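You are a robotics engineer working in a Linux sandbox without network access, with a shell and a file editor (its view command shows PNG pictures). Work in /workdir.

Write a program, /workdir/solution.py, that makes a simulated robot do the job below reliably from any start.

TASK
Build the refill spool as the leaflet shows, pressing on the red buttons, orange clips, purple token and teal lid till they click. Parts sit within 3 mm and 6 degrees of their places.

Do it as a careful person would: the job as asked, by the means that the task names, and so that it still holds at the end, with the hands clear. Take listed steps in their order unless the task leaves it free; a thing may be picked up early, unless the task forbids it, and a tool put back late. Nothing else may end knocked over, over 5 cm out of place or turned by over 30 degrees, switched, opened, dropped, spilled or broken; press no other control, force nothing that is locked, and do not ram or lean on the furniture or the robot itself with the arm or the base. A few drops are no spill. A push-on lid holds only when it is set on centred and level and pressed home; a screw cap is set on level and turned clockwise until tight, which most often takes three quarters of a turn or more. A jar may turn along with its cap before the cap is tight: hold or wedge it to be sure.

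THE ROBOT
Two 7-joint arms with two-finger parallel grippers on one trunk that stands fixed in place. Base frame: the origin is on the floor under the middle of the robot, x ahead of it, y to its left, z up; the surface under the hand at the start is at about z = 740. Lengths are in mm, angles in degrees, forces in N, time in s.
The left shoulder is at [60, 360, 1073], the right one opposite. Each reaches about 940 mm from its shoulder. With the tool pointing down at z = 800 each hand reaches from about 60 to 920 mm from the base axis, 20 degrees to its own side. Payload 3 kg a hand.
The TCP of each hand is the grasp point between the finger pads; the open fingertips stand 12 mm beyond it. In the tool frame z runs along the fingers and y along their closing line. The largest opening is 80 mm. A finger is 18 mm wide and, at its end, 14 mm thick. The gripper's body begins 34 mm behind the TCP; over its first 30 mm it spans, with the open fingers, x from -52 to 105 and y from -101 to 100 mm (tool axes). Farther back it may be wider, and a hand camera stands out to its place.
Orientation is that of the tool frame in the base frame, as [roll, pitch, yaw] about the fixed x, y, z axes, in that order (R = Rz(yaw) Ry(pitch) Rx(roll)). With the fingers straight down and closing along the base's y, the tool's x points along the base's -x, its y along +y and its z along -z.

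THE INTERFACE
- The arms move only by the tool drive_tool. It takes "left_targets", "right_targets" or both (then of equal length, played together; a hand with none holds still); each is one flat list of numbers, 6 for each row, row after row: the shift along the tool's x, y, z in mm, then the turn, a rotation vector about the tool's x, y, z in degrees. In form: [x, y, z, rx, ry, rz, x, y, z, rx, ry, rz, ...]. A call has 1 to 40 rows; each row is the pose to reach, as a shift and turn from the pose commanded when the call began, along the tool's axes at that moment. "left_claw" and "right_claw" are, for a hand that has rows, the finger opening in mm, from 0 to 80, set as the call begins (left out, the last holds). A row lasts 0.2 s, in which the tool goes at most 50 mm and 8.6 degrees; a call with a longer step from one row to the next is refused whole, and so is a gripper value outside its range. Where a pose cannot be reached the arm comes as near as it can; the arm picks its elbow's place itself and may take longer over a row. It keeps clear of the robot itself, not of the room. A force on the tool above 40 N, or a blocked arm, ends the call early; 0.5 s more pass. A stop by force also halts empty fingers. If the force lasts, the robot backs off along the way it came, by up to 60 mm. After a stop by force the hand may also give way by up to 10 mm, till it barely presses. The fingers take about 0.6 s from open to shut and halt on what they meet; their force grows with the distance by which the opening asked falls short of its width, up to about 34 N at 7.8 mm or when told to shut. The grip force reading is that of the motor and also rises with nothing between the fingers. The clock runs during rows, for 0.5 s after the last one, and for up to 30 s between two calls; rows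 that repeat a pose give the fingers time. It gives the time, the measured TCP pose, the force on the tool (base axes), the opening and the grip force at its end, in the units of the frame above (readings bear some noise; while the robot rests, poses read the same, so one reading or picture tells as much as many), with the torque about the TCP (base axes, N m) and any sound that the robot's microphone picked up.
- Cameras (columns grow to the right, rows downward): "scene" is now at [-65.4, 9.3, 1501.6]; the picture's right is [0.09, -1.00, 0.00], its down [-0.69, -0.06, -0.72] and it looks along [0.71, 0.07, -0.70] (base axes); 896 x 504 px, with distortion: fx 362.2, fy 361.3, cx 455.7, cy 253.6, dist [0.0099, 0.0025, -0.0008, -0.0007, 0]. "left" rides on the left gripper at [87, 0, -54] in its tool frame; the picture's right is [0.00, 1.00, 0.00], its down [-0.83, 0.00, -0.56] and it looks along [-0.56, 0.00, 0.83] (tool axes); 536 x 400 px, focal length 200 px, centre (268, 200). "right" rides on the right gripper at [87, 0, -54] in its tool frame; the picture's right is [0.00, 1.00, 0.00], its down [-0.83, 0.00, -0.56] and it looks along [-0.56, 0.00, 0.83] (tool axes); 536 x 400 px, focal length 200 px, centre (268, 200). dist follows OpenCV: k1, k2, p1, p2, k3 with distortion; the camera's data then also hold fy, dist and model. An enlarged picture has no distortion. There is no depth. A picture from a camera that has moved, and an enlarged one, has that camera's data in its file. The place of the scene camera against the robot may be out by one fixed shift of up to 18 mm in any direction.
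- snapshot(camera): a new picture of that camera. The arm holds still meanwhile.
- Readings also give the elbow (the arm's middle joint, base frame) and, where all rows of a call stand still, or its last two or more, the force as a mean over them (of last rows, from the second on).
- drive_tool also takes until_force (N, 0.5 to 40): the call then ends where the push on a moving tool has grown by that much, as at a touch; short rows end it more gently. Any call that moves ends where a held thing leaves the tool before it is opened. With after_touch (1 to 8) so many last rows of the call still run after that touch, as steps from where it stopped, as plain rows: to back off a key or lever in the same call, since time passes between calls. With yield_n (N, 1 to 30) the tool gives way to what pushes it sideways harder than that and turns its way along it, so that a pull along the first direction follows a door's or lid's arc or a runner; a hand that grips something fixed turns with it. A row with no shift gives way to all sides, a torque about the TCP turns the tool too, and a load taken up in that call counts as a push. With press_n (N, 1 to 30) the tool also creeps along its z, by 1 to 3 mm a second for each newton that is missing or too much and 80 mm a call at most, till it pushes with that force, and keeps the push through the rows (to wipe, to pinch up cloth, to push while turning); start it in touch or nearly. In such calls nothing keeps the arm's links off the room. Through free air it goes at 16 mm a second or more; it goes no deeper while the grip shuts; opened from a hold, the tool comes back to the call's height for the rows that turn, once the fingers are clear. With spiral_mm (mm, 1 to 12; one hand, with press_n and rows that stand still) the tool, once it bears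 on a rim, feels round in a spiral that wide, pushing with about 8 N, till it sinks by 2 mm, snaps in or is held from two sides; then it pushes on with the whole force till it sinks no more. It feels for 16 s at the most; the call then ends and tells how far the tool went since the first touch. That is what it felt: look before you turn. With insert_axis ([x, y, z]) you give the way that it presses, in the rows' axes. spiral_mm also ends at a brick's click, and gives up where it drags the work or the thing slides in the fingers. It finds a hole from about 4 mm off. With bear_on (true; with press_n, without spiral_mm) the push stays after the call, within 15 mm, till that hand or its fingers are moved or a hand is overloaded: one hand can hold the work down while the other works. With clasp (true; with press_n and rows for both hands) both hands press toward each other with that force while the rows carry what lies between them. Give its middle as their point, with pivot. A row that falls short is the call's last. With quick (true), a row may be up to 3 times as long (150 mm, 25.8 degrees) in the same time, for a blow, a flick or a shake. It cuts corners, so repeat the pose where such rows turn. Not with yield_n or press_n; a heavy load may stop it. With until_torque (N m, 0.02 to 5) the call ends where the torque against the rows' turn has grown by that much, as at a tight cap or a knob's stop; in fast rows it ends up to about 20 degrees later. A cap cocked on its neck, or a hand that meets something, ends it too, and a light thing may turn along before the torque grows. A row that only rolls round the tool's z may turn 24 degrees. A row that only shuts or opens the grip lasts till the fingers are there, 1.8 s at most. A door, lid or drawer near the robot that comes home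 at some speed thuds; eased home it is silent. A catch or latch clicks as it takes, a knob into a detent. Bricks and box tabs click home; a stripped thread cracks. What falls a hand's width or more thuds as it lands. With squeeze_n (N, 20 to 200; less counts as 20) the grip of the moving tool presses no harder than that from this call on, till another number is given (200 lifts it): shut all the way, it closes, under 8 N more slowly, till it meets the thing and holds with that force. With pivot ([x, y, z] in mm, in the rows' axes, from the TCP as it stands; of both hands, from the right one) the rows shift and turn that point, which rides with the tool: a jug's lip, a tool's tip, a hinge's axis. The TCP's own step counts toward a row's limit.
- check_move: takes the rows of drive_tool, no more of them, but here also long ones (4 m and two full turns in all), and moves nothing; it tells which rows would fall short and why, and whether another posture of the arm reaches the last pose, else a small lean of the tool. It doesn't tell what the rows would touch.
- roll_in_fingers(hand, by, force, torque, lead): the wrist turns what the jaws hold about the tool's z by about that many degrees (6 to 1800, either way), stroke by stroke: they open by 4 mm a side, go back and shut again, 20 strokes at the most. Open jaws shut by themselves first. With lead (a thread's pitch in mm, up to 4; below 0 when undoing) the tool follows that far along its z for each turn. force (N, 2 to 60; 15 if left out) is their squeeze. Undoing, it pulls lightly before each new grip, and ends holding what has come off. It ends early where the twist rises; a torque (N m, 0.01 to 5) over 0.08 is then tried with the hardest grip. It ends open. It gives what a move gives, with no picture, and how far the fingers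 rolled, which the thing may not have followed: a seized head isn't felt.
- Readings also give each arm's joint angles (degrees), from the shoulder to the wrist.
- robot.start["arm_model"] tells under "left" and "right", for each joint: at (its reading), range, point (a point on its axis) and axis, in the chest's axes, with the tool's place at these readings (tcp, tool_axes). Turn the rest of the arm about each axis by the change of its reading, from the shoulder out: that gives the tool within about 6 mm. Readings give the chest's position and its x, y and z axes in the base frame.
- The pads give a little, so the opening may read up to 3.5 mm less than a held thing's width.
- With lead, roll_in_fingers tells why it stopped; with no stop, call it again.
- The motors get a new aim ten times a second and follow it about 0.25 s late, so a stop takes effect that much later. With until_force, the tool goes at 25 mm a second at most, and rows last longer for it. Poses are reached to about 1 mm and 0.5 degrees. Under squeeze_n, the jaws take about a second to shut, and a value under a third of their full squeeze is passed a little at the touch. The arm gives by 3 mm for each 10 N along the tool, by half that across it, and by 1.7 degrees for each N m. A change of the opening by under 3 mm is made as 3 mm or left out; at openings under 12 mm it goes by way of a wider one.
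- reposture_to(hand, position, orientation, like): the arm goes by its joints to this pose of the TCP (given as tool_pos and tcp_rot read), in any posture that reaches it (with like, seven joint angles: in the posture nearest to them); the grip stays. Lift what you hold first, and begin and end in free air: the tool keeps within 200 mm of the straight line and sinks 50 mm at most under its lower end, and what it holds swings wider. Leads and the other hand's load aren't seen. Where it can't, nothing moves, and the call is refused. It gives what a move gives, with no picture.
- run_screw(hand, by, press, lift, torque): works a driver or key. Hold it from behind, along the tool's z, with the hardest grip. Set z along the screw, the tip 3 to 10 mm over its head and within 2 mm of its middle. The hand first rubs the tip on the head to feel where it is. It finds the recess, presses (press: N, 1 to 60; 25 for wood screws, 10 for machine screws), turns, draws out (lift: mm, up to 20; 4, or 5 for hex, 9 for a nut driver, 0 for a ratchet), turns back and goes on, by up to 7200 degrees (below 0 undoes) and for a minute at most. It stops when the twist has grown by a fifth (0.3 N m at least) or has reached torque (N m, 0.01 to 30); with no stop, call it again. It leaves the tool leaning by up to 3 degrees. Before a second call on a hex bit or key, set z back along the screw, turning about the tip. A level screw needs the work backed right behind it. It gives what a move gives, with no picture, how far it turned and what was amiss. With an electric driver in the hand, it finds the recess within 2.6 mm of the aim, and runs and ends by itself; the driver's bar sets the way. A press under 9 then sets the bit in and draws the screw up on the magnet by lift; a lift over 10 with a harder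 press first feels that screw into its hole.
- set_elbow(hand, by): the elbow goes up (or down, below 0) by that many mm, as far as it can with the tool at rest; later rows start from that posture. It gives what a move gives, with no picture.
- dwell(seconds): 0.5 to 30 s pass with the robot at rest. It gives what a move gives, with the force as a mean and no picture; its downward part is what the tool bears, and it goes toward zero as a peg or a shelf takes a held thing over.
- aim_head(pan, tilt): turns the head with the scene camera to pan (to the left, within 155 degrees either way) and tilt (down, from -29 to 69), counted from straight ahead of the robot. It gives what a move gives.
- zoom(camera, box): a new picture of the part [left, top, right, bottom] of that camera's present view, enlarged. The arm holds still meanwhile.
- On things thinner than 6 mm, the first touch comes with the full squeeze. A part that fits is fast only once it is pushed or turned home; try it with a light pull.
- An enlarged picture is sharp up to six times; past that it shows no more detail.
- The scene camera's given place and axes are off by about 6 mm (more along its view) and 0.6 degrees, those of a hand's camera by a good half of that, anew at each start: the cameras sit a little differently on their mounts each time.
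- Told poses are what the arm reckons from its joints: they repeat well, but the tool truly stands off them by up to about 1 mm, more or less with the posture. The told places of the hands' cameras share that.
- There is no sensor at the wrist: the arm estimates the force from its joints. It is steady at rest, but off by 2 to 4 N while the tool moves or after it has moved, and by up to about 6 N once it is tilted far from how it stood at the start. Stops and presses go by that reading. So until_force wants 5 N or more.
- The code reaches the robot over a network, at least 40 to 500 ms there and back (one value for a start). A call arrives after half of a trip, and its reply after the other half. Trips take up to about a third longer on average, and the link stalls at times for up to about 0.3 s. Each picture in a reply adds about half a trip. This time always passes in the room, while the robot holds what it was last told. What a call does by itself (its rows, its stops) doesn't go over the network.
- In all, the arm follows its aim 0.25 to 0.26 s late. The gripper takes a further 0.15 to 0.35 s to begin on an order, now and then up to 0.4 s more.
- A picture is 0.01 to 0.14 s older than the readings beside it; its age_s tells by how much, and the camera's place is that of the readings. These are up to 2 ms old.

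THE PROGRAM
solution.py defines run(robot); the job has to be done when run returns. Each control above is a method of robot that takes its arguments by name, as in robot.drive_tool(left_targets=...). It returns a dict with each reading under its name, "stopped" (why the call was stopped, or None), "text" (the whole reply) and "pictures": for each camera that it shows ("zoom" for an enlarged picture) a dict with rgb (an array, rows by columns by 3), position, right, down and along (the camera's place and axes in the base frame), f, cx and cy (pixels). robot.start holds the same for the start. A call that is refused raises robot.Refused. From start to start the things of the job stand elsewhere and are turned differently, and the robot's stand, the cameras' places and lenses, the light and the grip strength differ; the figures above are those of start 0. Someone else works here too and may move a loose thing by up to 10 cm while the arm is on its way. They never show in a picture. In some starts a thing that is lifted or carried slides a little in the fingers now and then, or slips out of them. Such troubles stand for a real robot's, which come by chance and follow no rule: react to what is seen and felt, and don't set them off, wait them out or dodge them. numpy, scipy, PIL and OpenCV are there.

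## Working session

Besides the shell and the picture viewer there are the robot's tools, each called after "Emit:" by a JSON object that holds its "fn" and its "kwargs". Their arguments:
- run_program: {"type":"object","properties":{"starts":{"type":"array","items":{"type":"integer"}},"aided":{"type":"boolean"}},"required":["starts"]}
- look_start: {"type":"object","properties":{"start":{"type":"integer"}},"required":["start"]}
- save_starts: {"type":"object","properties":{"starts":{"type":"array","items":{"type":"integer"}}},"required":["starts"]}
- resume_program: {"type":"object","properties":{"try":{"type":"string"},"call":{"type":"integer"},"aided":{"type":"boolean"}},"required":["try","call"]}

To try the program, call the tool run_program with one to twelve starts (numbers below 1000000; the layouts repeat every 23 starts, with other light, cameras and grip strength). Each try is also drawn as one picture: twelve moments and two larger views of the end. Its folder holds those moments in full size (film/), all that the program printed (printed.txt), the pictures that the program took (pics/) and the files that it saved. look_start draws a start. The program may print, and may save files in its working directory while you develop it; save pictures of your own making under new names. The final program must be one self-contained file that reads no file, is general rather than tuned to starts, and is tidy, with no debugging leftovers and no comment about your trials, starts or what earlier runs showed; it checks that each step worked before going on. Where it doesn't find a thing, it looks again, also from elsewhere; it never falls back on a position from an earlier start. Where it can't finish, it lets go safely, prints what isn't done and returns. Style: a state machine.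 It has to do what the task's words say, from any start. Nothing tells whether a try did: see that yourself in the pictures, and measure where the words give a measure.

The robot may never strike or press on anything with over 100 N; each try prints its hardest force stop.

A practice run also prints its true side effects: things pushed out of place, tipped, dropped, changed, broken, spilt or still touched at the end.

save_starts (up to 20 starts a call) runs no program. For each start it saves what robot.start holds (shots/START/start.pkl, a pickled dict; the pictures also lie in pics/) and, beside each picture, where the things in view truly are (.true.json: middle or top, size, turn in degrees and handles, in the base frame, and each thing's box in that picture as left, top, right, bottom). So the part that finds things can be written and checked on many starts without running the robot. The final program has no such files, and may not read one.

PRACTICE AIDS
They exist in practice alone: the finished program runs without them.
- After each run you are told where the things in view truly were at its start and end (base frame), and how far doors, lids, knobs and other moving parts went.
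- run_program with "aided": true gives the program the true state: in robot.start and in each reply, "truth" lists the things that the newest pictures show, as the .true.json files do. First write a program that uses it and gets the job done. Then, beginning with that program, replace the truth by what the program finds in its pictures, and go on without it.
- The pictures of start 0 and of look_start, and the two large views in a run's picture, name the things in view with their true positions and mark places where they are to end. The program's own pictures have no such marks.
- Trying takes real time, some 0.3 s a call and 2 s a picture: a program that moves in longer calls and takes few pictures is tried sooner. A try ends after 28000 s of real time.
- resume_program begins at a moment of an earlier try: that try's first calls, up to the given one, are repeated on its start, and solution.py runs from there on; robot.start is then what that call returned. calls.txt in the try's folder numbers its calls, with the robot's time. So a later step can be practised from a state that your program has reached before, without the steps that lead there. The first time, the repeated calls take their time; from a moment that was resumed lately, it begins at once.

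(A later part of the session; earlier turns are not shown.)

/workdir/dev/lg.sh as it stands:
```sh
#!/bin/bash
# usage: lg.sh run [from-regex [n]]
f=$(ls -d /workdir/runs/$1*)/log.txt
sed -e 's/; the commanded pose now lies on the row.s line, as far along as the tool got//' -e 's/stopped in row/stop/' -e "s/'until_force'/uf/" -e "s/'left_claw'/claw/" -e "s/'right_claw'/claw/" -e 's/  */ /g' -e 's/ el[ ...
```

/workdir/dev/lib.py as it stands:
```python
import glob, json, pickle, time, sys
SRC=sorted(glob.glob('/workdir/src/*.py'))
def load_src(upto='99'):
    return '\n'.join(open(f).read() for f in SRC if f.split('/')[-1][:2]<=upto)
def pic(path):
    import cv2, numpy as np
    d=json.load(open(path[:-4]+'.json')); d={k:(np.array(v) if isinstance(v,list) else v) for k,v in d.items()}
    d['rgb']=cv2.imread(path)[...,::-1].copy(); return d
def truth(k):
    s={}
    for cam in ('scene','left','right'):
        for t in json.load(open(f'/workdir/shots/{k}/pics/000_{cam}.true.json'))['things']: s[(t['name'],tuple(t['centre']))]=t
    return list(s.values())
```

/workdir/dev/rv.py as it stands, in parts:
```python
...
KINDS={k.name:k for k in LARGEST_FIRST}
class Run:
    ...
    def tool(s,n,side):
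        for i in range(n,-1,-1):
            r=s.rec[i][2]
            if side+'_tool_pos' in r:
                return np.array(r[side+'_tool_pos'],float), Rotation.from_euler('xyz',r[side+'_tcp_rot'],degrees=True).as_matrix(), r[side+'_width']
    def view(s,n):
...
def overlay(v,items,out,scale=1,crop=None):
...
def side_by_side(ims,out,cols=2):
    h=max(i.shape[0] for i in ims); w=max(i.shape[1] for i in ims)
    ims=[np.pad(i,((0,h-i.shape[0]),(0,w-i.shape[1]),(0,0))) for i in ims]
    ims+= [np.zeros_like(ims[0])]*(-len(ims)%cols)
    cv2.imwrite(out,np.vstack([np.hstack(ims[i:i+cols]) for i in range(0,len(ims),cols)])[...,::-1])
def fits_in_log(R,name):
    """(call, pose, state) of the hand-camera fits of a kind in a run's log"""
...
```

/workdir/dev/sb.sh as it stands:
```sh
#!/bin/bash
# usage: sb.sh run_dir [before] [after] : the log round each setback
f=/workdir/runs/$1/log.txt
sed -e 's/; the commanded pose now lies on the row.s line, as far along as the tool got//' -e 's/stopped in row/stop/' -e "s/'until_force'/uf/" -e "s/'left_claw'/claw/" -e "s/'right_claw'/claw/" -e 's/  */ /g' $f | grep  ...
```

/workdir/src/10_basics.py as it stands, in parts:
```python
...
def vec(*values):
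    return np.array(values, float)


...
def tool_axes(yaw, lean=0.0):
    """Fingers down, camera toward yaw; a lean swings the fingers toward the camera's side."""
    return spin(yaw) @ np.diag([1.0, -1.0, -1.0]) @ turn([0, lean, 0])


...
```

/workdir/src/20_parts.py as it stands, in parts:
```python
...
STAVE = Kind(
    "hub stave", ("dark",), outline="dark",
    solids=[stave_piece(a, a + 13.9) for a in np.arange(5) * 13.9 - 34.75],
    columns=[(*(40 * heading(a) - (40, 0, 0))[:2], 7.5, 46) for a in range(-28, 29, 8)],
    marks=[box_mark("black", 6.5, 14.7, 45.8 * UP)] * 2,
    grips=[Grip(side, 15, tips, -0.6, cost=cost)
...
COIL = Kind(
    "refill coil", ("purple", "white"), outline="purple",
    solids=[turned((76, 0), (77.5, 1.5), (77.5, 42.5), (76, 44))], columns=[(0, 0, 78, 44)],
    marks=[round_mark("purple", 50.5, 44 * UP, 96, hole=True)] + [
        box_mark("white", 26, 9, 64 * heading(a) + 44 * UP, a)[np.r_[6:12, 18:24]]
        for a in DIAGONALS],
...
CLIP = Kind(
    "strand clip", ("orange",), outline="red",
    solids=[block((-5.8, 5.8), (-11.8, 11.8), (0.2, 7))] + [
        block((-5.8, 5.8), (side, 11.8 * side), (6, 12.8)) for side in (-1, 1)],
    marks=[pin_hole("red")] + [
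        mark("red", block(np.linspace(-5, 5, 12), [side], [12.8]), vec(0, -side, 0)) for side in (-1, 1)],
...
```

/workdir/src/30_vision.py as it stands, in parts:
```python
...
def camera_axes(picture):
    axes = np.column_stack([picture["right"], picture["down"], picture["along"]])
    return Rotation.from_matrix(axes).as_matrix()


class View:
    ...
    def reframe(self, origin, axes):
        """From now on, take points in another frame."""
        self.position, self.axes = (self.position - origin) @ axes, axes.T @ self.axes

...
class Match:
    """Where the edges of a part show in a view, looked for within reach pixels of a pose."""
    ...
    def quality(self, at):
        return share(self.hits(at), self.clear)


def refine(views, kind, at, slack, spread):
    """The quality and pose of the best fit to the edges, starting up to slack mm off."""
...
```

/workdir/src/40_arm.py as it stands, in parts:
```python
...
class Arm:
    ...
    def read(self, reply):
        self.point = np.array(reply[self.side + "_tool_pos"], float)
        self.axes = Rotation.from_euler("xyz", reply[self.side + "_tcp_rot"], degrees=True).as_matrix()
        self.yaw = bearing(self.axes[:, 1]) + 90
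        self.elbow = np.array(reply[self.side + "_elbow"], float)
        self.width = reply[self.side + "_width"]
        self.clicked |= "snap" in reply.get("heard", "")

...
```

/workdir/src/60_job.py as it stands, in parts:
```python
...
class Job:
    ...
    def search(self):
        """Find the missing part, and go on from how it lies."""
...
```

```bash
cd /workdir; W=200 dev/lg.sh 023_start25 "== pick #201" 42; echo; W=200 dev/sb.sh 023_start29 66 0 | head -28;  W=200 dev/lg.sh 023_start29 "== recover #132" 36
```

```text
== pick #201 t362 refill coil
 #202 t367 l n18 {claw: 46.5} [744.2 151.9 929.8] yaw69.6 F [-1.6 2. -1.5] w 46.7 
 #203 t369 l n6 [744. 151.7 811. ] yaw69.7 F [ 0.9 1.5 -0.6] w 46.7 
 #204 t371 l n8 {uf: 8} [744. 151.8 781.3] yaw69.7 F [-0.4 0.2 1.1] w 46.7 
 #205 t373 l n1 {claw: 0.0} [744. 151.8 781.4] yaw69.7 F [-0.4 0.1 1.2] w 29.9 
== set_down #205 t373 refill coil
 route: lift [79. 79. 68. 47. 27. 17. 17. 17. 17.] len 175 of 152 
 #206 t375 l n7 [743.4 152.3 858.1] yaw69.7 F [-1.4 2.1 -5.7] w 29.9 
 #207 t378 l n13 [610.5 224.3 796.7] yaw119.8 F [ 2.3 0.3 -3.2] w 29.9 
 #208 t380 l n8 {uf: 8} [609.8 224.7 781. ] yaw119.8 F [ 1. 1.5 -3.6] w 29.9 
 #209 t382 l n1 {claw: 40.5} [610.3 224.5 780.9] yaw120.3 F [0.1 0.1 1.4] w 41.0 
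 #210 t383 l n5 [609.6 224.7 820.6] yaw120.3 F [1.1 2.7 0. ] w 41.0 
== survey #210 t383 refill coil
 #211 t385 l n5 [610.7 224.7 891.3] yaw120.4 F [ 0.2 -1.3 0.3] w 41.0 
 #212 t388 l n13 [ 380.3 549.7 1000.6] yaw179.7 F [ 0.9 0.5 -1.1] w 41.0 
 locate: spool q0.98 [720. 35.23 740.3 -63.49] d [ -6.07 -10.56 0. -0.27] 
== plan #214 t388 
 plan: State.PICK refill coil [664.47 253.06 740.3 330.14] left grip(210,-31,54) w30 lean 0+0 -> [720. 35.23 744.3 296.51] seat=True cost 3.4 
== pick #214 t388 refill coil
 #215 t393 l n16 [661.7 63.7 909.9] yaw153.9 F [-0.7 0.3 -0.7] w 41.0 
 locate: spool q0.99 [719.67 35.54 740.3 -63.48] d [-0.33 0.31 0. 0.01] 
 #217 t395 l n9 {claw: 46.5} [664.7 316. 928.3] yaw179.9 F [-0.4 1.9 -1.4] w 46.9 
 locate: refill coil q0.57 [664.94 253.9 740.3 330.18] d [0.47 0.84 0. 0.03] 
 #219 t398 l n6 [664.7 316.7 808.4] yaw179.9 F [0. 0.6 1.4] w 46.9 
 refine: refill coil q0.62 [664.87 254.22 740.3 330.25 0. 0. ] d [-0.07 0.32 0. 0.08 0. 0. ] 
 #221 t400 l n8 {uf: 8} [665.1 317. 778.5] yaw179.9 F [ 0.8 -0.2 1.7] w 46.9 
 #222 t402 l n1 {claw: 0.0} [665. 317. 778.5] yaw-179.8 F [-3.3 -0.4 2.8] w 30.1 
 refine: refill coil q0.60 [ 0.44 63.19 -38.17 149.66 0. 0.08] d [ 0.16 0.49 0.03 -0.32 0. 0.08] 
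== fit #223 t402 refill coil
 route: lift [15. 25. 56. 77. 77. 77. 77. 77. 77.] len 246 of 246 
 #224 t404 l n4 [664.9 317.2 793.4] yaw-179.6 F [ 0.3 0.1 -4.5] w 29.9 
 #225 t408 l n17 [754.7 87.9 855. ] yaw146.5 F [ 0.5 0.5 -6. ] w 29.9 
 #226 t409 l n4 [754.4 87.6 838.3] yaw146.5 F [ 0.2 0.9 -5.4] w 29.9 
 stayed: q0.17
 refine: refill coil q0.61 [ 0.04 63.08 -37.92 149.41 0. 0.05] d [-0.4 -0.11 0.24 -0.24 0. -0.03] 
 #228 t411 l n4 [754.4 87.6 838.2] yaw146.5 F [ 0.3 0.8 -5.4] w 29.9 
 #229 t412 l n4 [754. 88.2 832.5] yaw146.5 F [-0.8 1. -4.8] w 29.9 
 #230 t416 l n16 {uf: 10} [754.3 88. 802.4] yaw147.1 F [-0.9 2. -2.1] w 29.9 
 #231 t417 l n1 {claw: 40.5} [753.8 87.7 802.4] yaw147.0 F [-0.7 1.9 2.3] w 41.0 
 #232 t419 l n5 [753.5 87.8 841.9] yaw147.1 F [2.2 1.5 0. ] w 41.0 
 fit: proud 20.1 
== press #232 t419 refill coil

 #72 t137 l n5 [690.2 24.6 891.6] yaw120.0 F [ 0.1 -1.1 -0.6] w 15.5 el1258 
 #73 t141 l n17 [379.5 550.3 999. ] yaw180.0 F [-0.1 -2.2 -0.3] w 15.5 el1392 
 locate: spool q1.00 [725.35 44.91 741.2 -60.33] d [ 0.01 0.21 0. -0.04] 
== plan #75 t141 
 plan: State.PICK hub stave [642.42 454.25 741.2 246.14] left grip(-90,-1,0) w15 lean 0+0 -> [690.6 24.87 745.2 209.72] seat=True cost 2.0 
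== pick #75 t141 hub stave
 #76 t144 l n10 {claw: 31.0} [642.7 454.4 890.2] yaw156.2 F [-0.6 -2. -1.2] w 30.5 el1338 
 #77 t146 l n4 [642.4 454.7 851.8] yaw156.2 F [ 1. -1.8 0.3] w 30.5 el1322 
 locate: hub stave q0.81 [641.45 453.53 741.2 248.73] d [-0.97 -0.73 0. 2.59] 
 #79 t147 l n4 [642.3 453.8 810.8] yaw158.6 F [ 0.6 -2. 1.2] w 30.5 el1303 
 refine: hub stave q0.81 [641.86 453.52 741.2 248.77 0. 0. ] d [ 0.4 -0.01 0. 0.04 0. 0. ] 
 #81 t150 l n9 {uf: 8} [641.9 454. 777.3] yaw158.6 F [ 0.1 -1.9 0.4] w 30.5 el1285 
 #82 t151 l n1 {claw: 0.0} [641.9 454. 777.4] yaw158.6 F [ 0.3 -1.9 0.3] w 15.5 el1285 
 refine: hub stave q0.84 [ 0.81 0.34 -35.44 87.53 0. -0.74] d [ 0.56 -0.26 0.76 -2.47 0. -0.74] 
== fit #83 t151 hub stave
 route: lift [15. 26. 62. 62. 46. 23. 77. 77. 80.] len 441 of 432 
 #84 t153 l n4 [641.7 454. 792.3] yaw158.6 F [ 0. -1.6 -0.3] w 14.5 el1293 
 #85 t159 l n29 [691.5 25.5 858.4] yaw119.7 F [ 1.1 0. -0.9] w 14.2 el1244 
 stayed: q0.06
 refine: hub stave q0.47 [ 7.67 -1.03 -35.47 89.64 0. -2.42] d [ 6.87 -1.38 -0.03 2.11 0. -1.68] 
 locate: spool q0.97 [726.1 44.37 741.2 -60.33] d [ 0.76 -0.33 0. -0.05] 
 #88 t161 l n4 [694.2 18.3 857.9] yaw117.8 F [-0.3 -1. 1.1] w 14.2 el1239 
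 #89 t162 l n4 [694.3 18.4 843.4] yaw117.8 F [-0.1 -0.8 0.7] w 14.2 el1232 
 #90 t164 l n33 {uf: 10} [694.3 18. 840. ] yaw117.3 F [ 0.4 -2.4 0.7] w 14.2 el1230 stop 6 (left hand): FORCE
 #91 t165 l n31 {uf: 10} [694.3 18. 840. ] yaw117.4 F [ 1.2 -2.3 -0.5] w 14.2 el1230 stop 4 (left hand): FORCE
 #92 t167 l n4 [694.2 17.9 845.2] yaw117.3 F [-0.5 -1.3 -1.7] w 14.2 el1232 
 #93 t168 l n4 [694.9 17.7 843.5] yaw117.3 F [-0.5 -2. -0.8] w 14.2 el1231 
 #94 t170 l n33 {uf: 10} [695.1 17.7 840.2] yaw117.3 F [ 0. -1.4 0.2] w 14.2 el1229 stop 6 (left hand): FORCE
== recover #132 t226 hub stave
 #133 t227 r n0 {'seconds': 0.5} [ 380.2 -550.5 999.1] yaw-180.0 F [ 0.9 -0.1 -1.5] w 25.0 
 #134 t228 r n0 {'seconds': 0.5} [ 380.2 -550.5 999.1] yaw-180.0 F [ 0.8 0. -1.7] w 25.0 
== set_down #134 t228 hub stave
 route: lift [77. 77. 77. 23. 44. 62. 62. 26. 15.] len 441 of 432 
 #135 t230 l n4 [694. 16.2 854.7] yaw117.7 F [-0.2 -1.9 0.2] w 14.2 
 #136 t236 l n28 [648.8 445.4 792.8] yaw156.3 F [ 0.4 -2.8 -0.1] w 14.2 
 #137 t237 l n8 {uf: 8} [648.3 445.7 792.7] yaw156.1 F [ 2.3 -3.2 0.8] w 14.2 stop 3 (left hand): FORCE
 #138 t238 l n1 {claw: 25.0} [647.4 445.6 792.9] yaw156.1 F [ 1.7 -2.8 0. ] w 25.2 
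 #139 t240 l n5 [647.4 445.5 832.4] yaw156.1 F [-0.1 -1.8 -0.5] w 25.2 
== survey #139 t240 hub stave
 #140 t242 l n5 [646.7 445.3 891.4] yaw156.2 F [ 1.2 -2.4 -0.3] w 25.2 
 #141 t244 l n10 [380.1 550.8 998.9] yaw179.6 F [ 0.4 -1.7 0.4] w 25.2 
 locate: spool q1.00 [726.71 43.6 741.2 -59.8 ] d [ 0.61 -0.77 0. 0.53] 
== plan #143 t244 
 plan: State.PICK hub stave [652.83 307.77 741.2 282.05] left grip(90,-1,0) w15 lean 0+0 -> [760.86 64.17 745.2 29.67] seat=True cost 4.8 
== pick #143 t244 hub stave
 #144 t250 l n26 {claw: 31.0} [652.4 309.1 890.9] yaw12.1 F [ 0.2 -2.3 0.3] w 31.2 
 #145 t252 l n4 [652.5 308.5 852.8] yaw12.1 F [-0.1 -2.1 0.4] w 31.2 
 locate: hub stave q0.75 [650.91 306.77 741.2 281.41] d [-1.92 -1. 0. -0.64] 
 #147 t253 l n4 [650.9 307.3 811.1] yaw11.2 F [ 0.2 -0.9 0.9] w 31.2 
 refine: hub stave q0.83 [650.97 307.15 741.2 281.44 0. 0. ] d [0.06 0.38 0. 0.03 0. 0. ] 
 #149 t256 l n9 {uf: 8} [650.8 307.6 777. ] yaw11.2 F [ 0.9 -1.4 0.5] w 31.2 
 #150 t257 l n1 {claw: 0.0} [650.9 307.6 777.2] yaw11.2 F [ 0.9 -1.3 0.8] w 15.5 
 refine: hub stave q0.80 [ 1.45 -0.86 -35.3 -89.53 0. -0.08] d [ 1.6 -0.26 0.7 0.47 0. -0.08] 
== fit #151 t257 hub stave
 route: lift [15. 15. 15. 15. 15. 26. 61. 77. 80.] len 281 of 267 
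 #152 t259 l n4 [650.6 307.6 792.7] yaw11.2 F [ 0.6 -2. -1.4] w 15.5 
 #153 t263 l n19 [759.9 63.6 857.1] yaw119.8 F [-0.5 -0.6 -0.3] w 15.5 
 stayed: q0.23
 refine: hub stave q0.68 [ -0.27 -1. -35.15 -89.55 0. -0.05] d [-1.72 -0.14 0.15 -0.02 0. 0.02] 
 locate: spool q0.96 [727.26 43.01 741.2 -59.77] d [ 1.16 -1.36 0. 0.56] 
 #156 t265 l n4 [760.3 64.9 857.1] yaw120.2 F [ 0.3 -0.9 1.1] w 15.5 
 #157 t266 l n4 [760.1 64.9 843.4] yaw120.2 F [ 0.2 -1.8 0.8] w 15.5 
 #158 t273 l n33 {uf: 10} [760.6 64.2 781.6] yaw120.2 F [-1.1 -2.3 7.2] w 15.5 
 #159 t275 l n1 {claw: 25.0} [760.4 64.3 781.6] yaw120.2 F [ 0.2 -3.2 1.3] w 25.5 
```

```bash
cd /workdir; cat > /tmp/v.py <<'EOF'
exec(open('/workdir/dev/rv.py').read())
R=Run('023_start25')
ims=[overlay(R.view(n),[(COIL,vec(802.16,128.6,742.93,279.6,-1.52,1.05))],None) for n in (193,195,197)]
v=R.view(191); ims.append(cv2.resize(overlay(v,[],None),(ims[0].shape[1],int(ims[0].shape[1]*v.rgb.shape[0]/v.rgb.shape[1]))))
side_by_side(ims,'/tmp/o.png',2)
EOF
python3 /tmp/v.py
```

```text
(no output)
```

View /tmp/o.png

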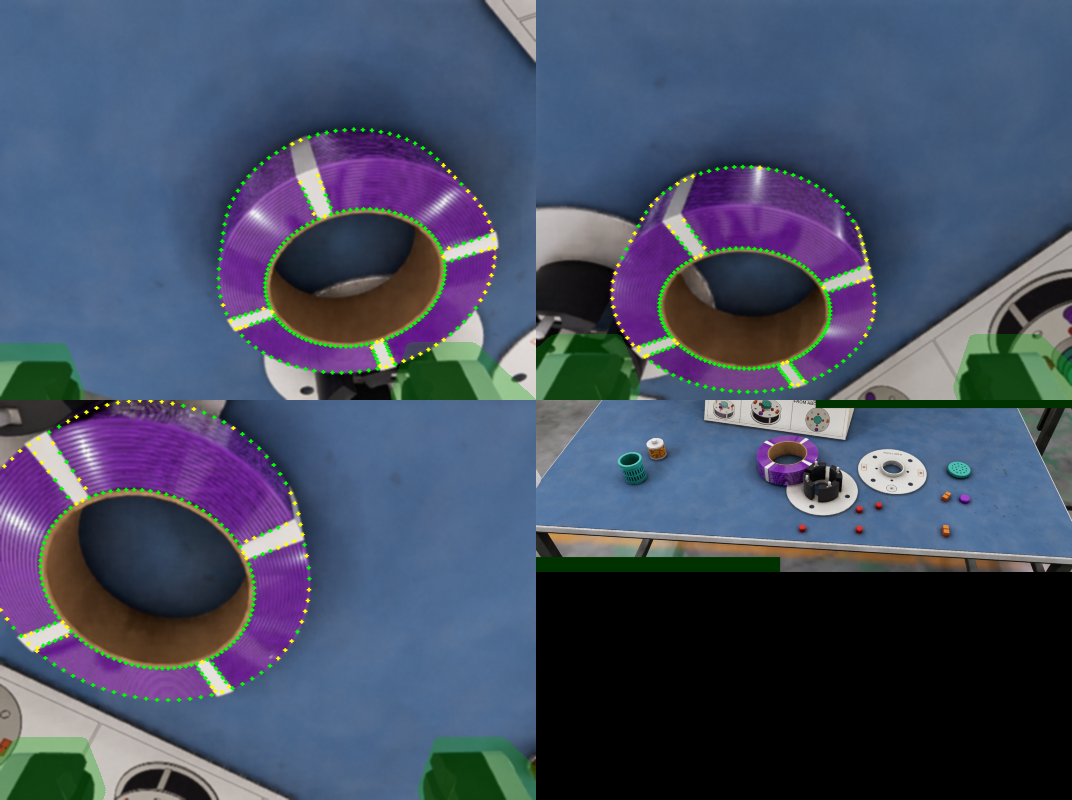

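```bash
cd /workdir; cat dev/hold.py; python3 dev/hold.py 020 023 | cut -c1-420; grep -n "zoom right" runs/023_start25/log.txt | tail -32 | head -14; grep -B12 -A12 "SETBACK the strand" runs/023_start25/log.txt | grep "zoom\|refine\|==" | head -30
```

```text
import sys,re,glob,numpy as np
np.set_printoptions(precision=1,suppress=True,linewidth=200)
for d in sys.argv[1:]:
  for f in sorted(glob.glob(f'/workdir/runs/{d}*/log.txt')):
    st=''; out=[]
    for l in open(f):
        if l.startswith('=='): st=l.split()[1]
        m=re.match(r'\s+refine: (.*) q([\d.]+) \[(.*)\] d \[(.*)\]',l)
        if m and st in('pick','fit','set_down'):
            dd=np.array(m.group(4).split(),float); n=m.group(1).split()[-1][:4]
            out.append((' | '+n if st=='pick' else ' >')+f" q{m.group(2)[1:]} {dd[0]:.1f},{dd[2]:.1f},{dd[5]:.1f}")
    print(f.split('/')[-2],''.join(out))
020_start10  | butt q.00 0.2,0.0,0.0 | butt q.78 -0.2,0.4,-0.5 | butt q.00 0.0,0.0,0.0 | butt q.00 0.1,0.0,0.0 | butt q.77 0.1,-0.0,-0.8 | flan q.99 -0.2,0.0,0.0 | flan q.95 -0.5,-0.0,-0.1 | stav q.83 -0.1,0.0,0.0 | stav q.84 0.4,0.6,-0.8 > q.79 -0.1,-0.4,0.1 | stav q.78 0.1,0.0,0.0 | stav q.85 0.7,0.8,-1.2 > q.77 -0.1,-0.6,-0.2 | stav q.83 0.0,0.0,0.0 | stav q.90 0.7,0.5,-0.5 > q.72 0.2,0.1,-0.2 | stav q.87 -0.4,0.0
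020_start11  | flan q.99 0.0,0.0,0.0 | flan q.94 -0.5,0.3,0.2 | stav q.82 0.0,0.0,0.0 | stav q.91 0.7,0.4,-0.9 > q.81 0.3,0.1,0.0 | stav q.84 0.1,0.0,0.0 | stav q.84 0.5,1.0,-0.6 > q.78 0.2,-0.1,-0.0 | stav q.83 -0.4,0.0,0.0 | stav q.78 0.5,0.9,-0.3 > q.58 1.4,-0.5,-0.1 | stav q.86 -0.1,0.0,0.0 | stav q.54 1.0,0.4,-0.2 > q.67 -1.5,0.1,0.1 | coil q.71 -0.2,0.0,0.0 | coil q.66 0.0,-0.1,-0.0 > q.59 -0.2,0.0,0.0 | flan q
020_start23  | butt q.00 -0.2,0.0,0.0 | butt q.78 -0.2,-0.2,-0.4 | butt q.00 0.4,0.0,0.0 | butt q.79 -0.3,0.2,-0.2 | flan q.98 0.1,0.0,0.0 | flan q.92 -0.1,-0.2,0.3 | stav q.77 -0.1,0.0,0.0 | stav q.75 0.9,1.1,0.5 > q.73 0.1,-0.3,-0.3 | stav q.82 -0.1,0.0,0.0 | stav q.75 1.0,1.5,0.2 > q.63 -0.5,0.4,-0.1 | stav q.79 -0.4,0.0,0.0 | stav q.89 0.7,0.5,-0.5 > q.60 1.2,-0.4,0.1 | stav q.83 0.1,0.0,0.0 | stav q.82 1.1,0.6,-
020_start24  | butt q.00 0.1,0.0,0.0 | butt q.75 -0.5,-0.4,-0.3 | flan q.99 0.2,0.0,0.0 | flan q.92 0.3,0.4,-0.1 | stav q.80 0.1,0.0,0.0 | stav q.84 0.8,0.4,-0.5 > q.72 -0.2,0.4,0.1 | stav q.83 0.6,0.0,0.0 | stav q.87 0.1,0.2,-0.5 > q.70 0.6,0.1,-0.1 | stav q.85 0.6,0.0,0.0 | stav q.74 0.6,0.7,-0.2 > q.70 1.0,-0.2,-0.4 | stav q.82 -0.1,0.0,0.0 | stav q.65 0.7,0.9,-0.6 > q.60 -2.0,-0.1,-0.4 | coil q.67 0.0,0.0,0.0 | c
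020_start26  | flan q.99 -0.1,0.0,0.0 | flan q.93 -0.2,0.3,-0.1 | stav q.80 0.1,0.0,0.0 | stav q.86 0.9,0.4,-0.8 | stav q.82 0.2,0.0,0.0 | stav q.77 0.9,0.9,-0.9 > q.61 0.5,0.4,0.8 | stav q.81 0.1,0.0,0.0 | stav q.80 1.7,1.1,0.0 > q.67 -1.0,-0.7,-0.2 | stav q.90 -0.9,0.0,0.0 | stav q.84 1.4,0.5,-0.2 > q.63 1.2,0.5,0.0 | stav q.81 -0.1,0.0,0.0 | stav q.79 1.2,1.0,0.0 > q.65 -0.1,-0.4,-0.6 | coil q.53 -0.4,0.0,0.0 | co
020_start28  | butt q.00 0.0,0.0,0.0 | butt q.00 -0.1,0.0,0.0 | butt q.79 -0.2,-0.4,-0.1 | flan q.99 -0.3,0.0,0.0 | flan q.94 -0.3,0.0,0.2 | stav q.86 -0.4,0.0,0.0 | stav q.68 0.8,0.8,0.0 > q.65 -0.2,-0.3,-0.6 | stav q.81 -0.0,0.0,0.0 | stav q.77 0.8,0.3,-0.2 > q.58 -1.0,0.3,-0.4 | stav q.82 -0.3,0.0,0.0 | stav q.87 0.7,0.1,-0.7 > q.75 0.6,0.3,0.1 | stav q.81 0.3,0.0,0.0 | stav q.74 0.8,0.6,-0.4 > q.64 1.2,-0.4,-0.2 
020_start4  | butt q.00 0.1,0.0,0.0 | butt q.80 -0.4,0.0,-0.6 | butt q.00 -0.1,0.0,0.0 | butt q.78 -0.4,-0.3,0.1 | flan q.99 0.0,0.0,0.0 | flan q.95 -0.1,0.2,0.2 | stav q.87 -0.8,0.0,0.0 | stav q.71 1.1,0.5,-1.0 > q.68 -0.8,-0.3,0.3 | stav q.85 -0.1,0.0,0.0 | stav q.82 0.9,0.3,-0.7 > q.65 0.1,0.0,0.2 | stav q.79 0.2,0.0,0.0 | stav q.82 0.5,0.6,-0.4 > q.66 0.3,-0.1,-0.1 | stav q.83 0.7,0.0,0.0 | stav q.88 0.4,0.2,-0.7
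020_start7  | butt q.00 0.1,0.0,0.0 | butt q.73 -0.1,0.0,-0.7 | flan q.99 -0.4,0.0,0.0 | flan q.96 -0.4,-0.2,-0.1 | stav q.84 -0.2,0.0,0.0 | stav q.83 0.8,0.5,-1.0 > q.74 -0.8,-0.2,0.0 | stav q.83 -0.0,0.0,0.0 | stav q.81 0.6,0.4,-0.6 > q.64 -0.9,-0.3,-0.3 | stav q.85 0.1,0.0,0.0 | stav q.74 0.4,0.3,-0.9 > q.77 -0.0,0.4,0.3 | stav q.89 0.6,0.0,0.0 | stav q.83 0.5,0.4,0.4 > q.70 0.1,0.5,-0.2 | coil q.70 -0.4,0.0,0.0 |
023_start25  | butt q.00 0.1,0.0,0.0 | flan q.99 -0.1,0.0,0.0 | stav q.75 -0.1,0.0,0.0 | stav q.73 0.8,1.0,0.4 > q.64 -0.6,-0.1,-0.2 | stav q.77 -0.5,0.0,0.0 | stav q.80 1.0,1.0,-0.2 > q.57 -0.7,-0.3,-0.2 | stav q.80 0.6,0.0,0.0 | stav q.81 1.0,0.7,0.0 > q.59 0.1,-0.1,-0.1 | stav q.73 -0.4,0.0,0.0 | stav q.75 0.2,0.8,-0.7 > q.78 0.1,0.3,0.1 | coil q.58 -0.2,0.0,0.0 | coil q.58 -0.0,0.1,0.2 | coil q.62 -0.1,0.0,0.0 | 
023_start26  | flan q.99 0.3,0.0,0.0 | stav q.86 0.1,0.0,0.0 | stav q.88 0.7,0.3,-0.6 > q.69 0.6,-0.3,0.0 | stav q.79 0.5,0.0,0.0 | stav q.74 1.1,1.1,-0.2 > q.67 1.5,-0.6,-0.7 | stav q.81 0.2,0.0,0.0 | stav q.89 1.4,0.7,-0.2 > q.68 -1.1,-0.2,-0.1 | stav q.83 0.1,0.0,0.0 | stav q.85 1.0,0.8,-0.6 > q.62 -0.3,0.3,0.5 | coil q.67 -0.6,0.0,0.0 | coil q.57 1.1,-0.2,0.2 > q.59 -0.6,0.1,-0.1 | flan q.89 0.2,0.0,0.0 | flan q.
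023_start27  | butt q.00 0.2,0.0,0.0 | butt q.00 0.1,0.0,0.0 | flan q.99 0.2,0.0,0.0 | stav q.87 -0.4,0.0,0.0 | stav q.77 0.5,0.3,-0.2 > q.71 0.2,-0.1,-0.3 | stav q.84 0.3,0.0,0.0 | stav q.78 0.8,0.4,-0.2 > q.69 -0.7,-0.4,-0.6 | stav q.79 0.6,0.0,0.0 | stav q.77 1.5,0.8,-0.3 > q.66 0.2,-0.5,-0.5 | stav q.83 0.1,0.0,0.0 | stav q.87 0.8,0.4,-0.5 > q.68 1.6,0.3,-0.2 | coil q.72 -0.4,0.0,0.0 | coil q.56 0.5,-0.2,-0.2 > q
023_start29  | butt q.00 0.0,0.0,0.0 | flan q.99 0.5,0.0,0.0 | stav q.81 0.4,0.0,0.0 | stav q.84 0.6,0.8,-0.7 > q.47 6.9,-0.0,-1.7 | stav q.83 0.1,0.0,0.0 | stav q.80 1.6,0.7,-0.1 > q.68 -1.7,0.1,0.0 | stav q.82 -0.0,0.0,0.0 | stav q.66 1.6,1.2,-0.5 > q.82 -0.4,-0.4,-0.2 | stav q.83 0.5,0.0,0.0 | stav q.90 0.4,0.7,-0.5 > q.65 1.1,-0.2,-0.1 | stav q.82 0.1,0.0,0.0 | stav q.82 0.7,0.7,-0.2 > q.63 -0.2,0.2,0.2 | coil q.
807:    #466 zoom right [97, 35, 439, 290]
824:    #479 zoom right [130, 45, 408, 252]
826:    #480 zoom right [212, 150, 326, 235]
840:    #486 zoom right [224, 158, 313, 225]
843:    #488 zoom right [224, 208, 313, 275]
847:    #491 zoom right [223, 236, 313, 303]
853:    #494 zoom right [223, 236, 313, 303]
856:    #495 zoom right [91, 161, 348, 353]
871:    #506 zoom right [129, 146, 333, 298]
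873:    #507 zoom right [223, 163, 313, 229]
889:    #515 zoom right [225, 160, 314, 227]
892:    #517 zoom right [223, 207, 313, 274]
896:    #520 zoom right [218, 235, 318, 310]
902:    #523 zoom right [218, 235, 318, 310]
  refine: strand clip q0.99 [ 603.69 -247.55  740.3    87.63    0.      0.  ] d [-0.01 -0.22  0.   -0.05  0.    0.  ] 
    #520 zoom right [218, 235, 318, 310]
  refine: strand clip q0.82 [  -0.46    0.37  -14.47 -179.29    0.     -0.68] d [-0.22  0.37 -0.07  0.71  0.   -0.68] 
== fit #520 t850 strand clip
    #523 zoom right [218, 235, 318, 310]
  refine: strand clip q0.77 [   1.05    1.03  -14.1  -179.52    0.     -4.59] d [ 1.52  0.66  0.38 -0.22  0.   -3.91] 
== recover #523 t856 strand clip
== set_down #525 t858 strand clip
== survey #530 t869 strand clip
    #573 zoom right [218, 234, 318, 308]
  refine: strand clip q0.82 [  -0.54    0.29  -15.47 -179.59    0.     -0.58] d [-0.49  0.29 -0.27  0.41  0.   -0.58] 
== fit #573 t930 strand clip
    #577 zoom right [218, 234, 318, 308]
  refine: strand clip q0.85 [   0.93    0.87  -15.12 -179.62    0.     -3.41] d [ 1.47  0.58  0.35 -0.03  0.   -2.83] 
== recover #577 t938 strand clip
== set_down #579 t940 strand clip
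== survey #584 t951 strand clip
```

```bash
cd /workdir; cat > /tmp/v.py <<'EOF'
exec(open('/workdir/dev/rv.py').read())
def held(R,n,side,kind,at):
    v=R.view(n); p,ax,w=R.tool(n,side); v.reframe(p,ax@tool_axes(0,0).T); return overlay(v,[(kind,at)],None)
R=Run('023_start25'); Q=Run('023_start29')
f=[x for x in fits_in_log(R,'strand clip') if x[3]=='check']; print(f)
ims=[held(R,520,'right',CLIP,vec(-0.46,0.37,-14.47,-179.29,0,-0.68)),held(R,523,'right',CLIP,vec(-0.46,0.37,-14.47,-179.29,0,-0.68))]
ims+=[overlay(R.view(x[0]),[(CLIP,x[1])],None) for x in f]
ims+=[held(Q,n,'left',STAVE,vec(0.81,0.34,-35.44,87.53,0,-0.74)) for n in (83,86)]
side_by_side(ims,'/tmp/o.png',2)
EOF
python3 /tmp/v.py
```

```text
[(561, array([754.24, -27.53, 794.3 , 113.62,   0.  ,   0.  ]), array([-0.01, -0.47,  0.  , -5.02,  0.  ,  0.  ]), 'check'), (614, array([685.46, 101.39, 794.3 , 116.12,   0.  ,   0.  ]), array([ 0.42, -1.42,  0.  , -1.45,  0.  ,  0.  ]), 'check')]
```

View /tmp/o.png

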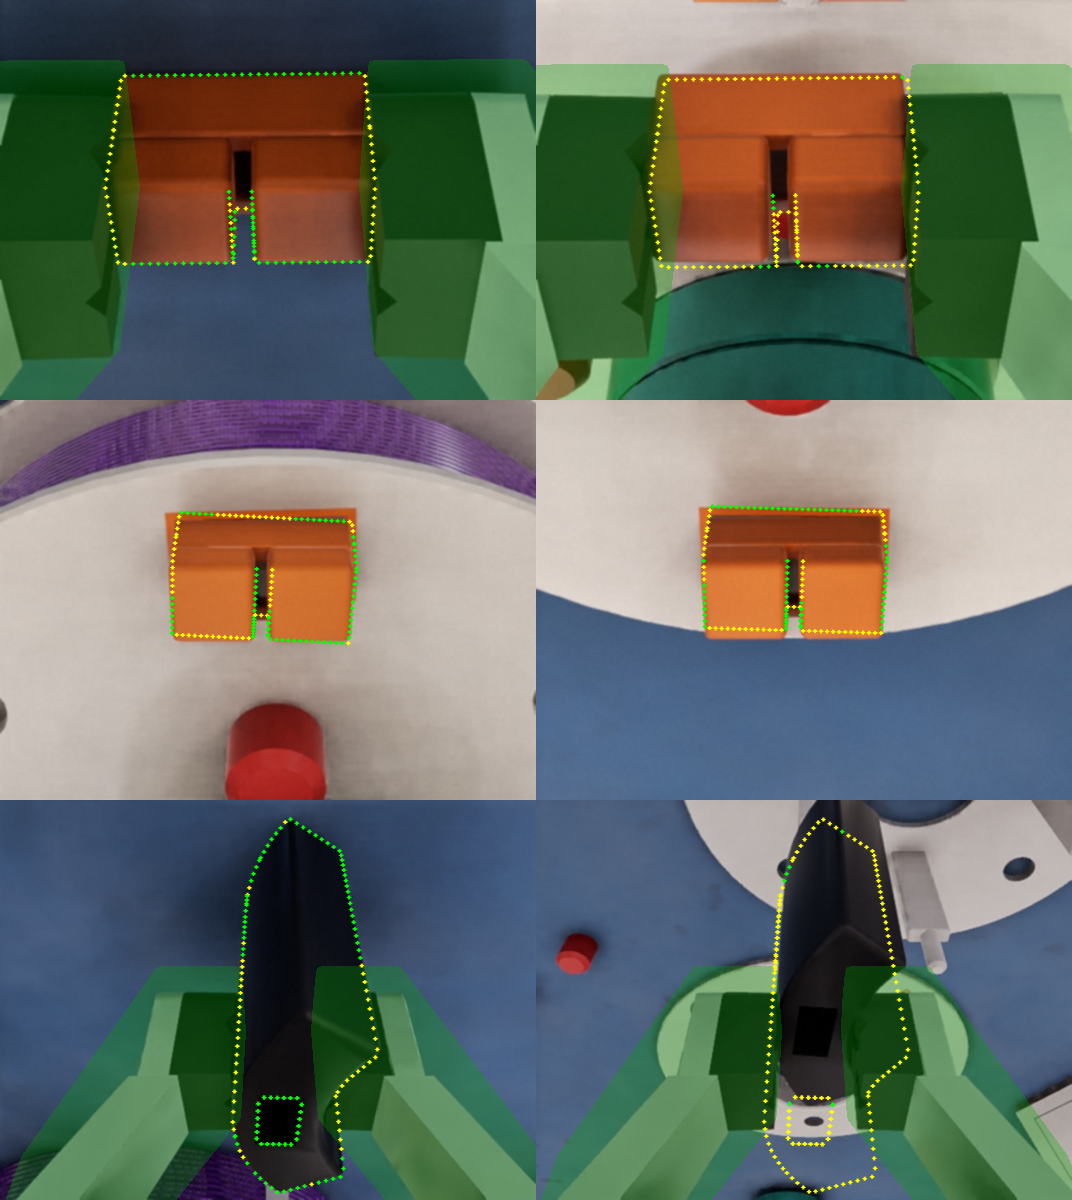

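```bash
cd /workdir; cat > /tmp/v.py <<'EOF'
exec(open('/workdir/dev/rv.py').read())
R=Run('023_start25')
print(R.rec[520][2]); 
np.set_printoptions(precision=4)
for run in ('023_start25','023_start29'):
  R=Run(run)
  s=R.rec[0][2]
  for side in ('left','right'):
    p=s['pictures'][side]; pt,ax,_=R.tool(0,side)
    print(side,(np.array(p['position'])-pt)@ax, (ax.T@camera_axes(p))[:,2], p['f'])
  for n in [n for n in R.files if R.rec[n][1]['camera']=='right'][-8:]:
    p=R.rec[n][2]['pictures']['zoom']; pt,ax,_=R.tool(n,'right')
    print(n,(np.array(p['position'])-pt)@ax, (ax.T@camera_axes(p))[:,2], p.get('age_s'))
EOF
python3 /tmp/v.py
```

```text
{'stopped': None, 'text': '5.33 times; it has an f, cx and cy of its own', '5.33 times; it has an f, cx and cy of its own': '', 'pictures': {'zoom': {'position': array([ 601.3, -333.2,  808.7]), 'right': array([-1.  ,  0.04, -0.  ]), 'down': array([0.03, 0.83, 0.56]), 'along': array([ 0.02,  0.56, -0.83]), 'f': 1065.9, 'cx': 268.0, 'cy': -186.7, 'age_s': 0.027}}}
left [ 86.9  -0.6 -53.4] [-0.5634  0.0004  0.8262] 199.9
right [ 86.    0.5 -53.9] [-0.5629  0.0004  0.8265] 199.9
577 [ 86.2553  -0.6123 -53.7486] [-0.5624 -0.001   0.8269] 0.045
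591 [ 85.9647   0.0864 -54.1006] [-0.5629 -0.      0.8265] 0.028
593 [ 85.7914  -0.1574 -53.7998] [-0.5626 -0.0003  0.8267] 0.036
596 [ 85.7612  -0.0506 -53.7522] [-0.5624 -0.0004  0.8268] 0.039
600 [ 86.2996  -0.6408 -53.4519] [-0.5626  0.0001  0.8268] 0.046
601 [ 86.2994  -0.6406 -53.5519] [-0.5626 -0.      0.8268] 0.047
613 [ 86.3674  -0.6094 -53.599 ] [-0.5626 -0.0007  0.8267] 0.048
614 [ 86.32    -0.5212 -53.4992] [-0.5626 -0.0006  0.8267] 0.025
left [ 85.6007  -0.4441 -53.5993] [-0.5606  0.0002  0.8281] 199.9
right [ 86.9078   0.8482 -53.8518] [-0.5609  0.0011  0.8279] 199.9
552 [ 86.4999   0.9192 -54.004 ] [-0.562   0.0011  0.8271] 0.027
594 [ 86.0676   0.592  -53.899 ] [-0.5622  0.0003  0.827 ] 0.033
596 [ 85.6561   0.7682 -54.0493] [-0.5634  0.0001  0.8262] 0.025
599 [ 86.1498   0.6412 -53.9487] [-0.5634 -0.0002  0.8262] 0.015
602 [ 85.9304   0.296  -53.9531] [-0.5633  0.0012  0.8262] 0.025
603 [ 85.9304   0.296  -53.9531] [-0.5633  0.0011  0.8262] 0.035
616 [ 85.8881   0.1009 -53.7007] [-0.5637  0.0003  0.826 ] 0.042
617 [ 85.841    0.1891 -53.701 ] [-0.5637  0.0003  0.826 ] 0.042
```

```bash
cd /workdir; cat > dev/t_hold.py <<'EOF'
exec(open('/workdir/dev/rv.py').read())
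res={}
for d in sys.argv[1:]:
  for dd in sorted(glob.glob(f'/workdir/runs/{d}*')):
    R=Run(dd); L=open(dd+'/log.txt').read().split('\n'); first=None; lean=0
    for i,l in enumerate(L):
        m=re.search(r'plan: .* lean (-?\d+)',l)
        if m: lean=int(m.group(1))
        if l.startswith('== fit'):
            m=re.match(r'\s+refine: (.*) q([\d.]+) \[(.*)\] d',L[i-1]); n,side=re.match(r'\s+#(\d+) zoom (\w+)',L[i-2]).groups()
            first=(KINDS[m.group(1)],float(m.group(2)),np.array(m.group(3).split(),float),int(n),side)
        if l.startswith('  stayed'):
            kind,q0,at,n0,side=first; n=int(re.match(r'\s+#(\d+)',L[i-1]).group(1))
            v0=R.view(n0); p,ax,_=R.tool(n0,side); v0.reframe(p,ax@tool_axes(0,lean).T)
            v=R.view(n); v.position,v.axes=v0.position,v0.axes
            s0=Match(v0,kind,at,6).quality(at); st=Match(v,kind,at,6).quality(at); q,now=refine([v],kind,at,4,(3,0.5,3,3,0,3)); s=now-at
            res.setdefault(kind.name,[]).append((s0,st,q,s[0],s[2],s[3],s[5],dd[-11:],n))
for k,r in res.items():
    a=np.array([x[:3] for x in r]); print(k,len(r),'first',a[:,0].min().round(2),np.median(a[:,0]).round(2),'stayed/first',np.sort(a[:,1]/a[:,0])[:10])
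    for x in r:
        if x[1]<0.6*x[0]: print('     ',np.array(x[:7]),x[7:])
EOF
python3 dev/t_hold.py 020 023
```

```text
hub stave 49 first 0.53 0.81 stayed/first [0.15 0.65 0.68 0.68 0.71 0.72 0.72 0.72 0.72 0.72]
      [ 0.85  0.13  0.48  6.84 -0.14  1.95 -2.19] ('023_start29', 86)
refill coil 12 first 0.29 0.57 stayed/first [0.82 0.86 0.86 0.87 0.89 0.92 0.97 0.97 0.98 0.99]
collar flange 12 first 0.69 0.86 stayed/first [0.09 0.93 0.95 0.95 0.95 0.95 0.95 0.95 0.97 0.97]
      [ 0.86  0.08  0.89  0.02 -3.62 -4.55 -0.  ] ('020_start24', 212)
lock button 49 first 0.13 0.77 stayed/first [0.   0.   0.11 0.67 0.88 0.93 0.93 0.94 0.94 0.95]
      [ 0.79  0.09  0.79  0.08 -1.25  0.   -0.32] ('020_start24', 286)
      [ 0.13  0.    0.78  1.76 -1.53  0.   -0.6 ] ('020_start28', 344)
      [ 0.79  0.    0.79 -0.14 -1.15  0.   -0.37] ('023_start26', 316)
drier sleeve 12 first 0.67 0.74 stayed/first [0.14 0.39 0.68 0.76 0.87 0.88 0.88 0.9  0.92 0.94]
      [ 0.77  0.11  0.72  0.4  -5.34  0.   -0.06] ('020_start26', 379)
      [ 0.92  0.36  0.67 -0.12 -0.56  0.   -0.03] ('023_start29', 439)
silica gel cartridge 12 first 0.64 0.89 stayed/first [0.   0.91 0.92 0.93 0.95 0.95 0.95 0.96 0.96 0.98]
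      [ 0.64  0.    0.85  0.08 -3.57  0.   -0.48] ('023_start26', 386)
vented lid 11 first 0.87 0.95 stayed/first [0.89 0.89 0.9  0.91 0.94 0.95 0.96 0.96 0.96 0.97]
purple token 11 first 0.68 0.86 stayed/first [0.94 0.97 0.98 0.98 0.99 0.99 0.99 0.99 1.02 1.03]
strand clip 24 first 0.35 0.78 stayed/first [0.86 0.92 0.93 0.94 0.94 0.96 0.96 0.96 0.97 0.99]
```

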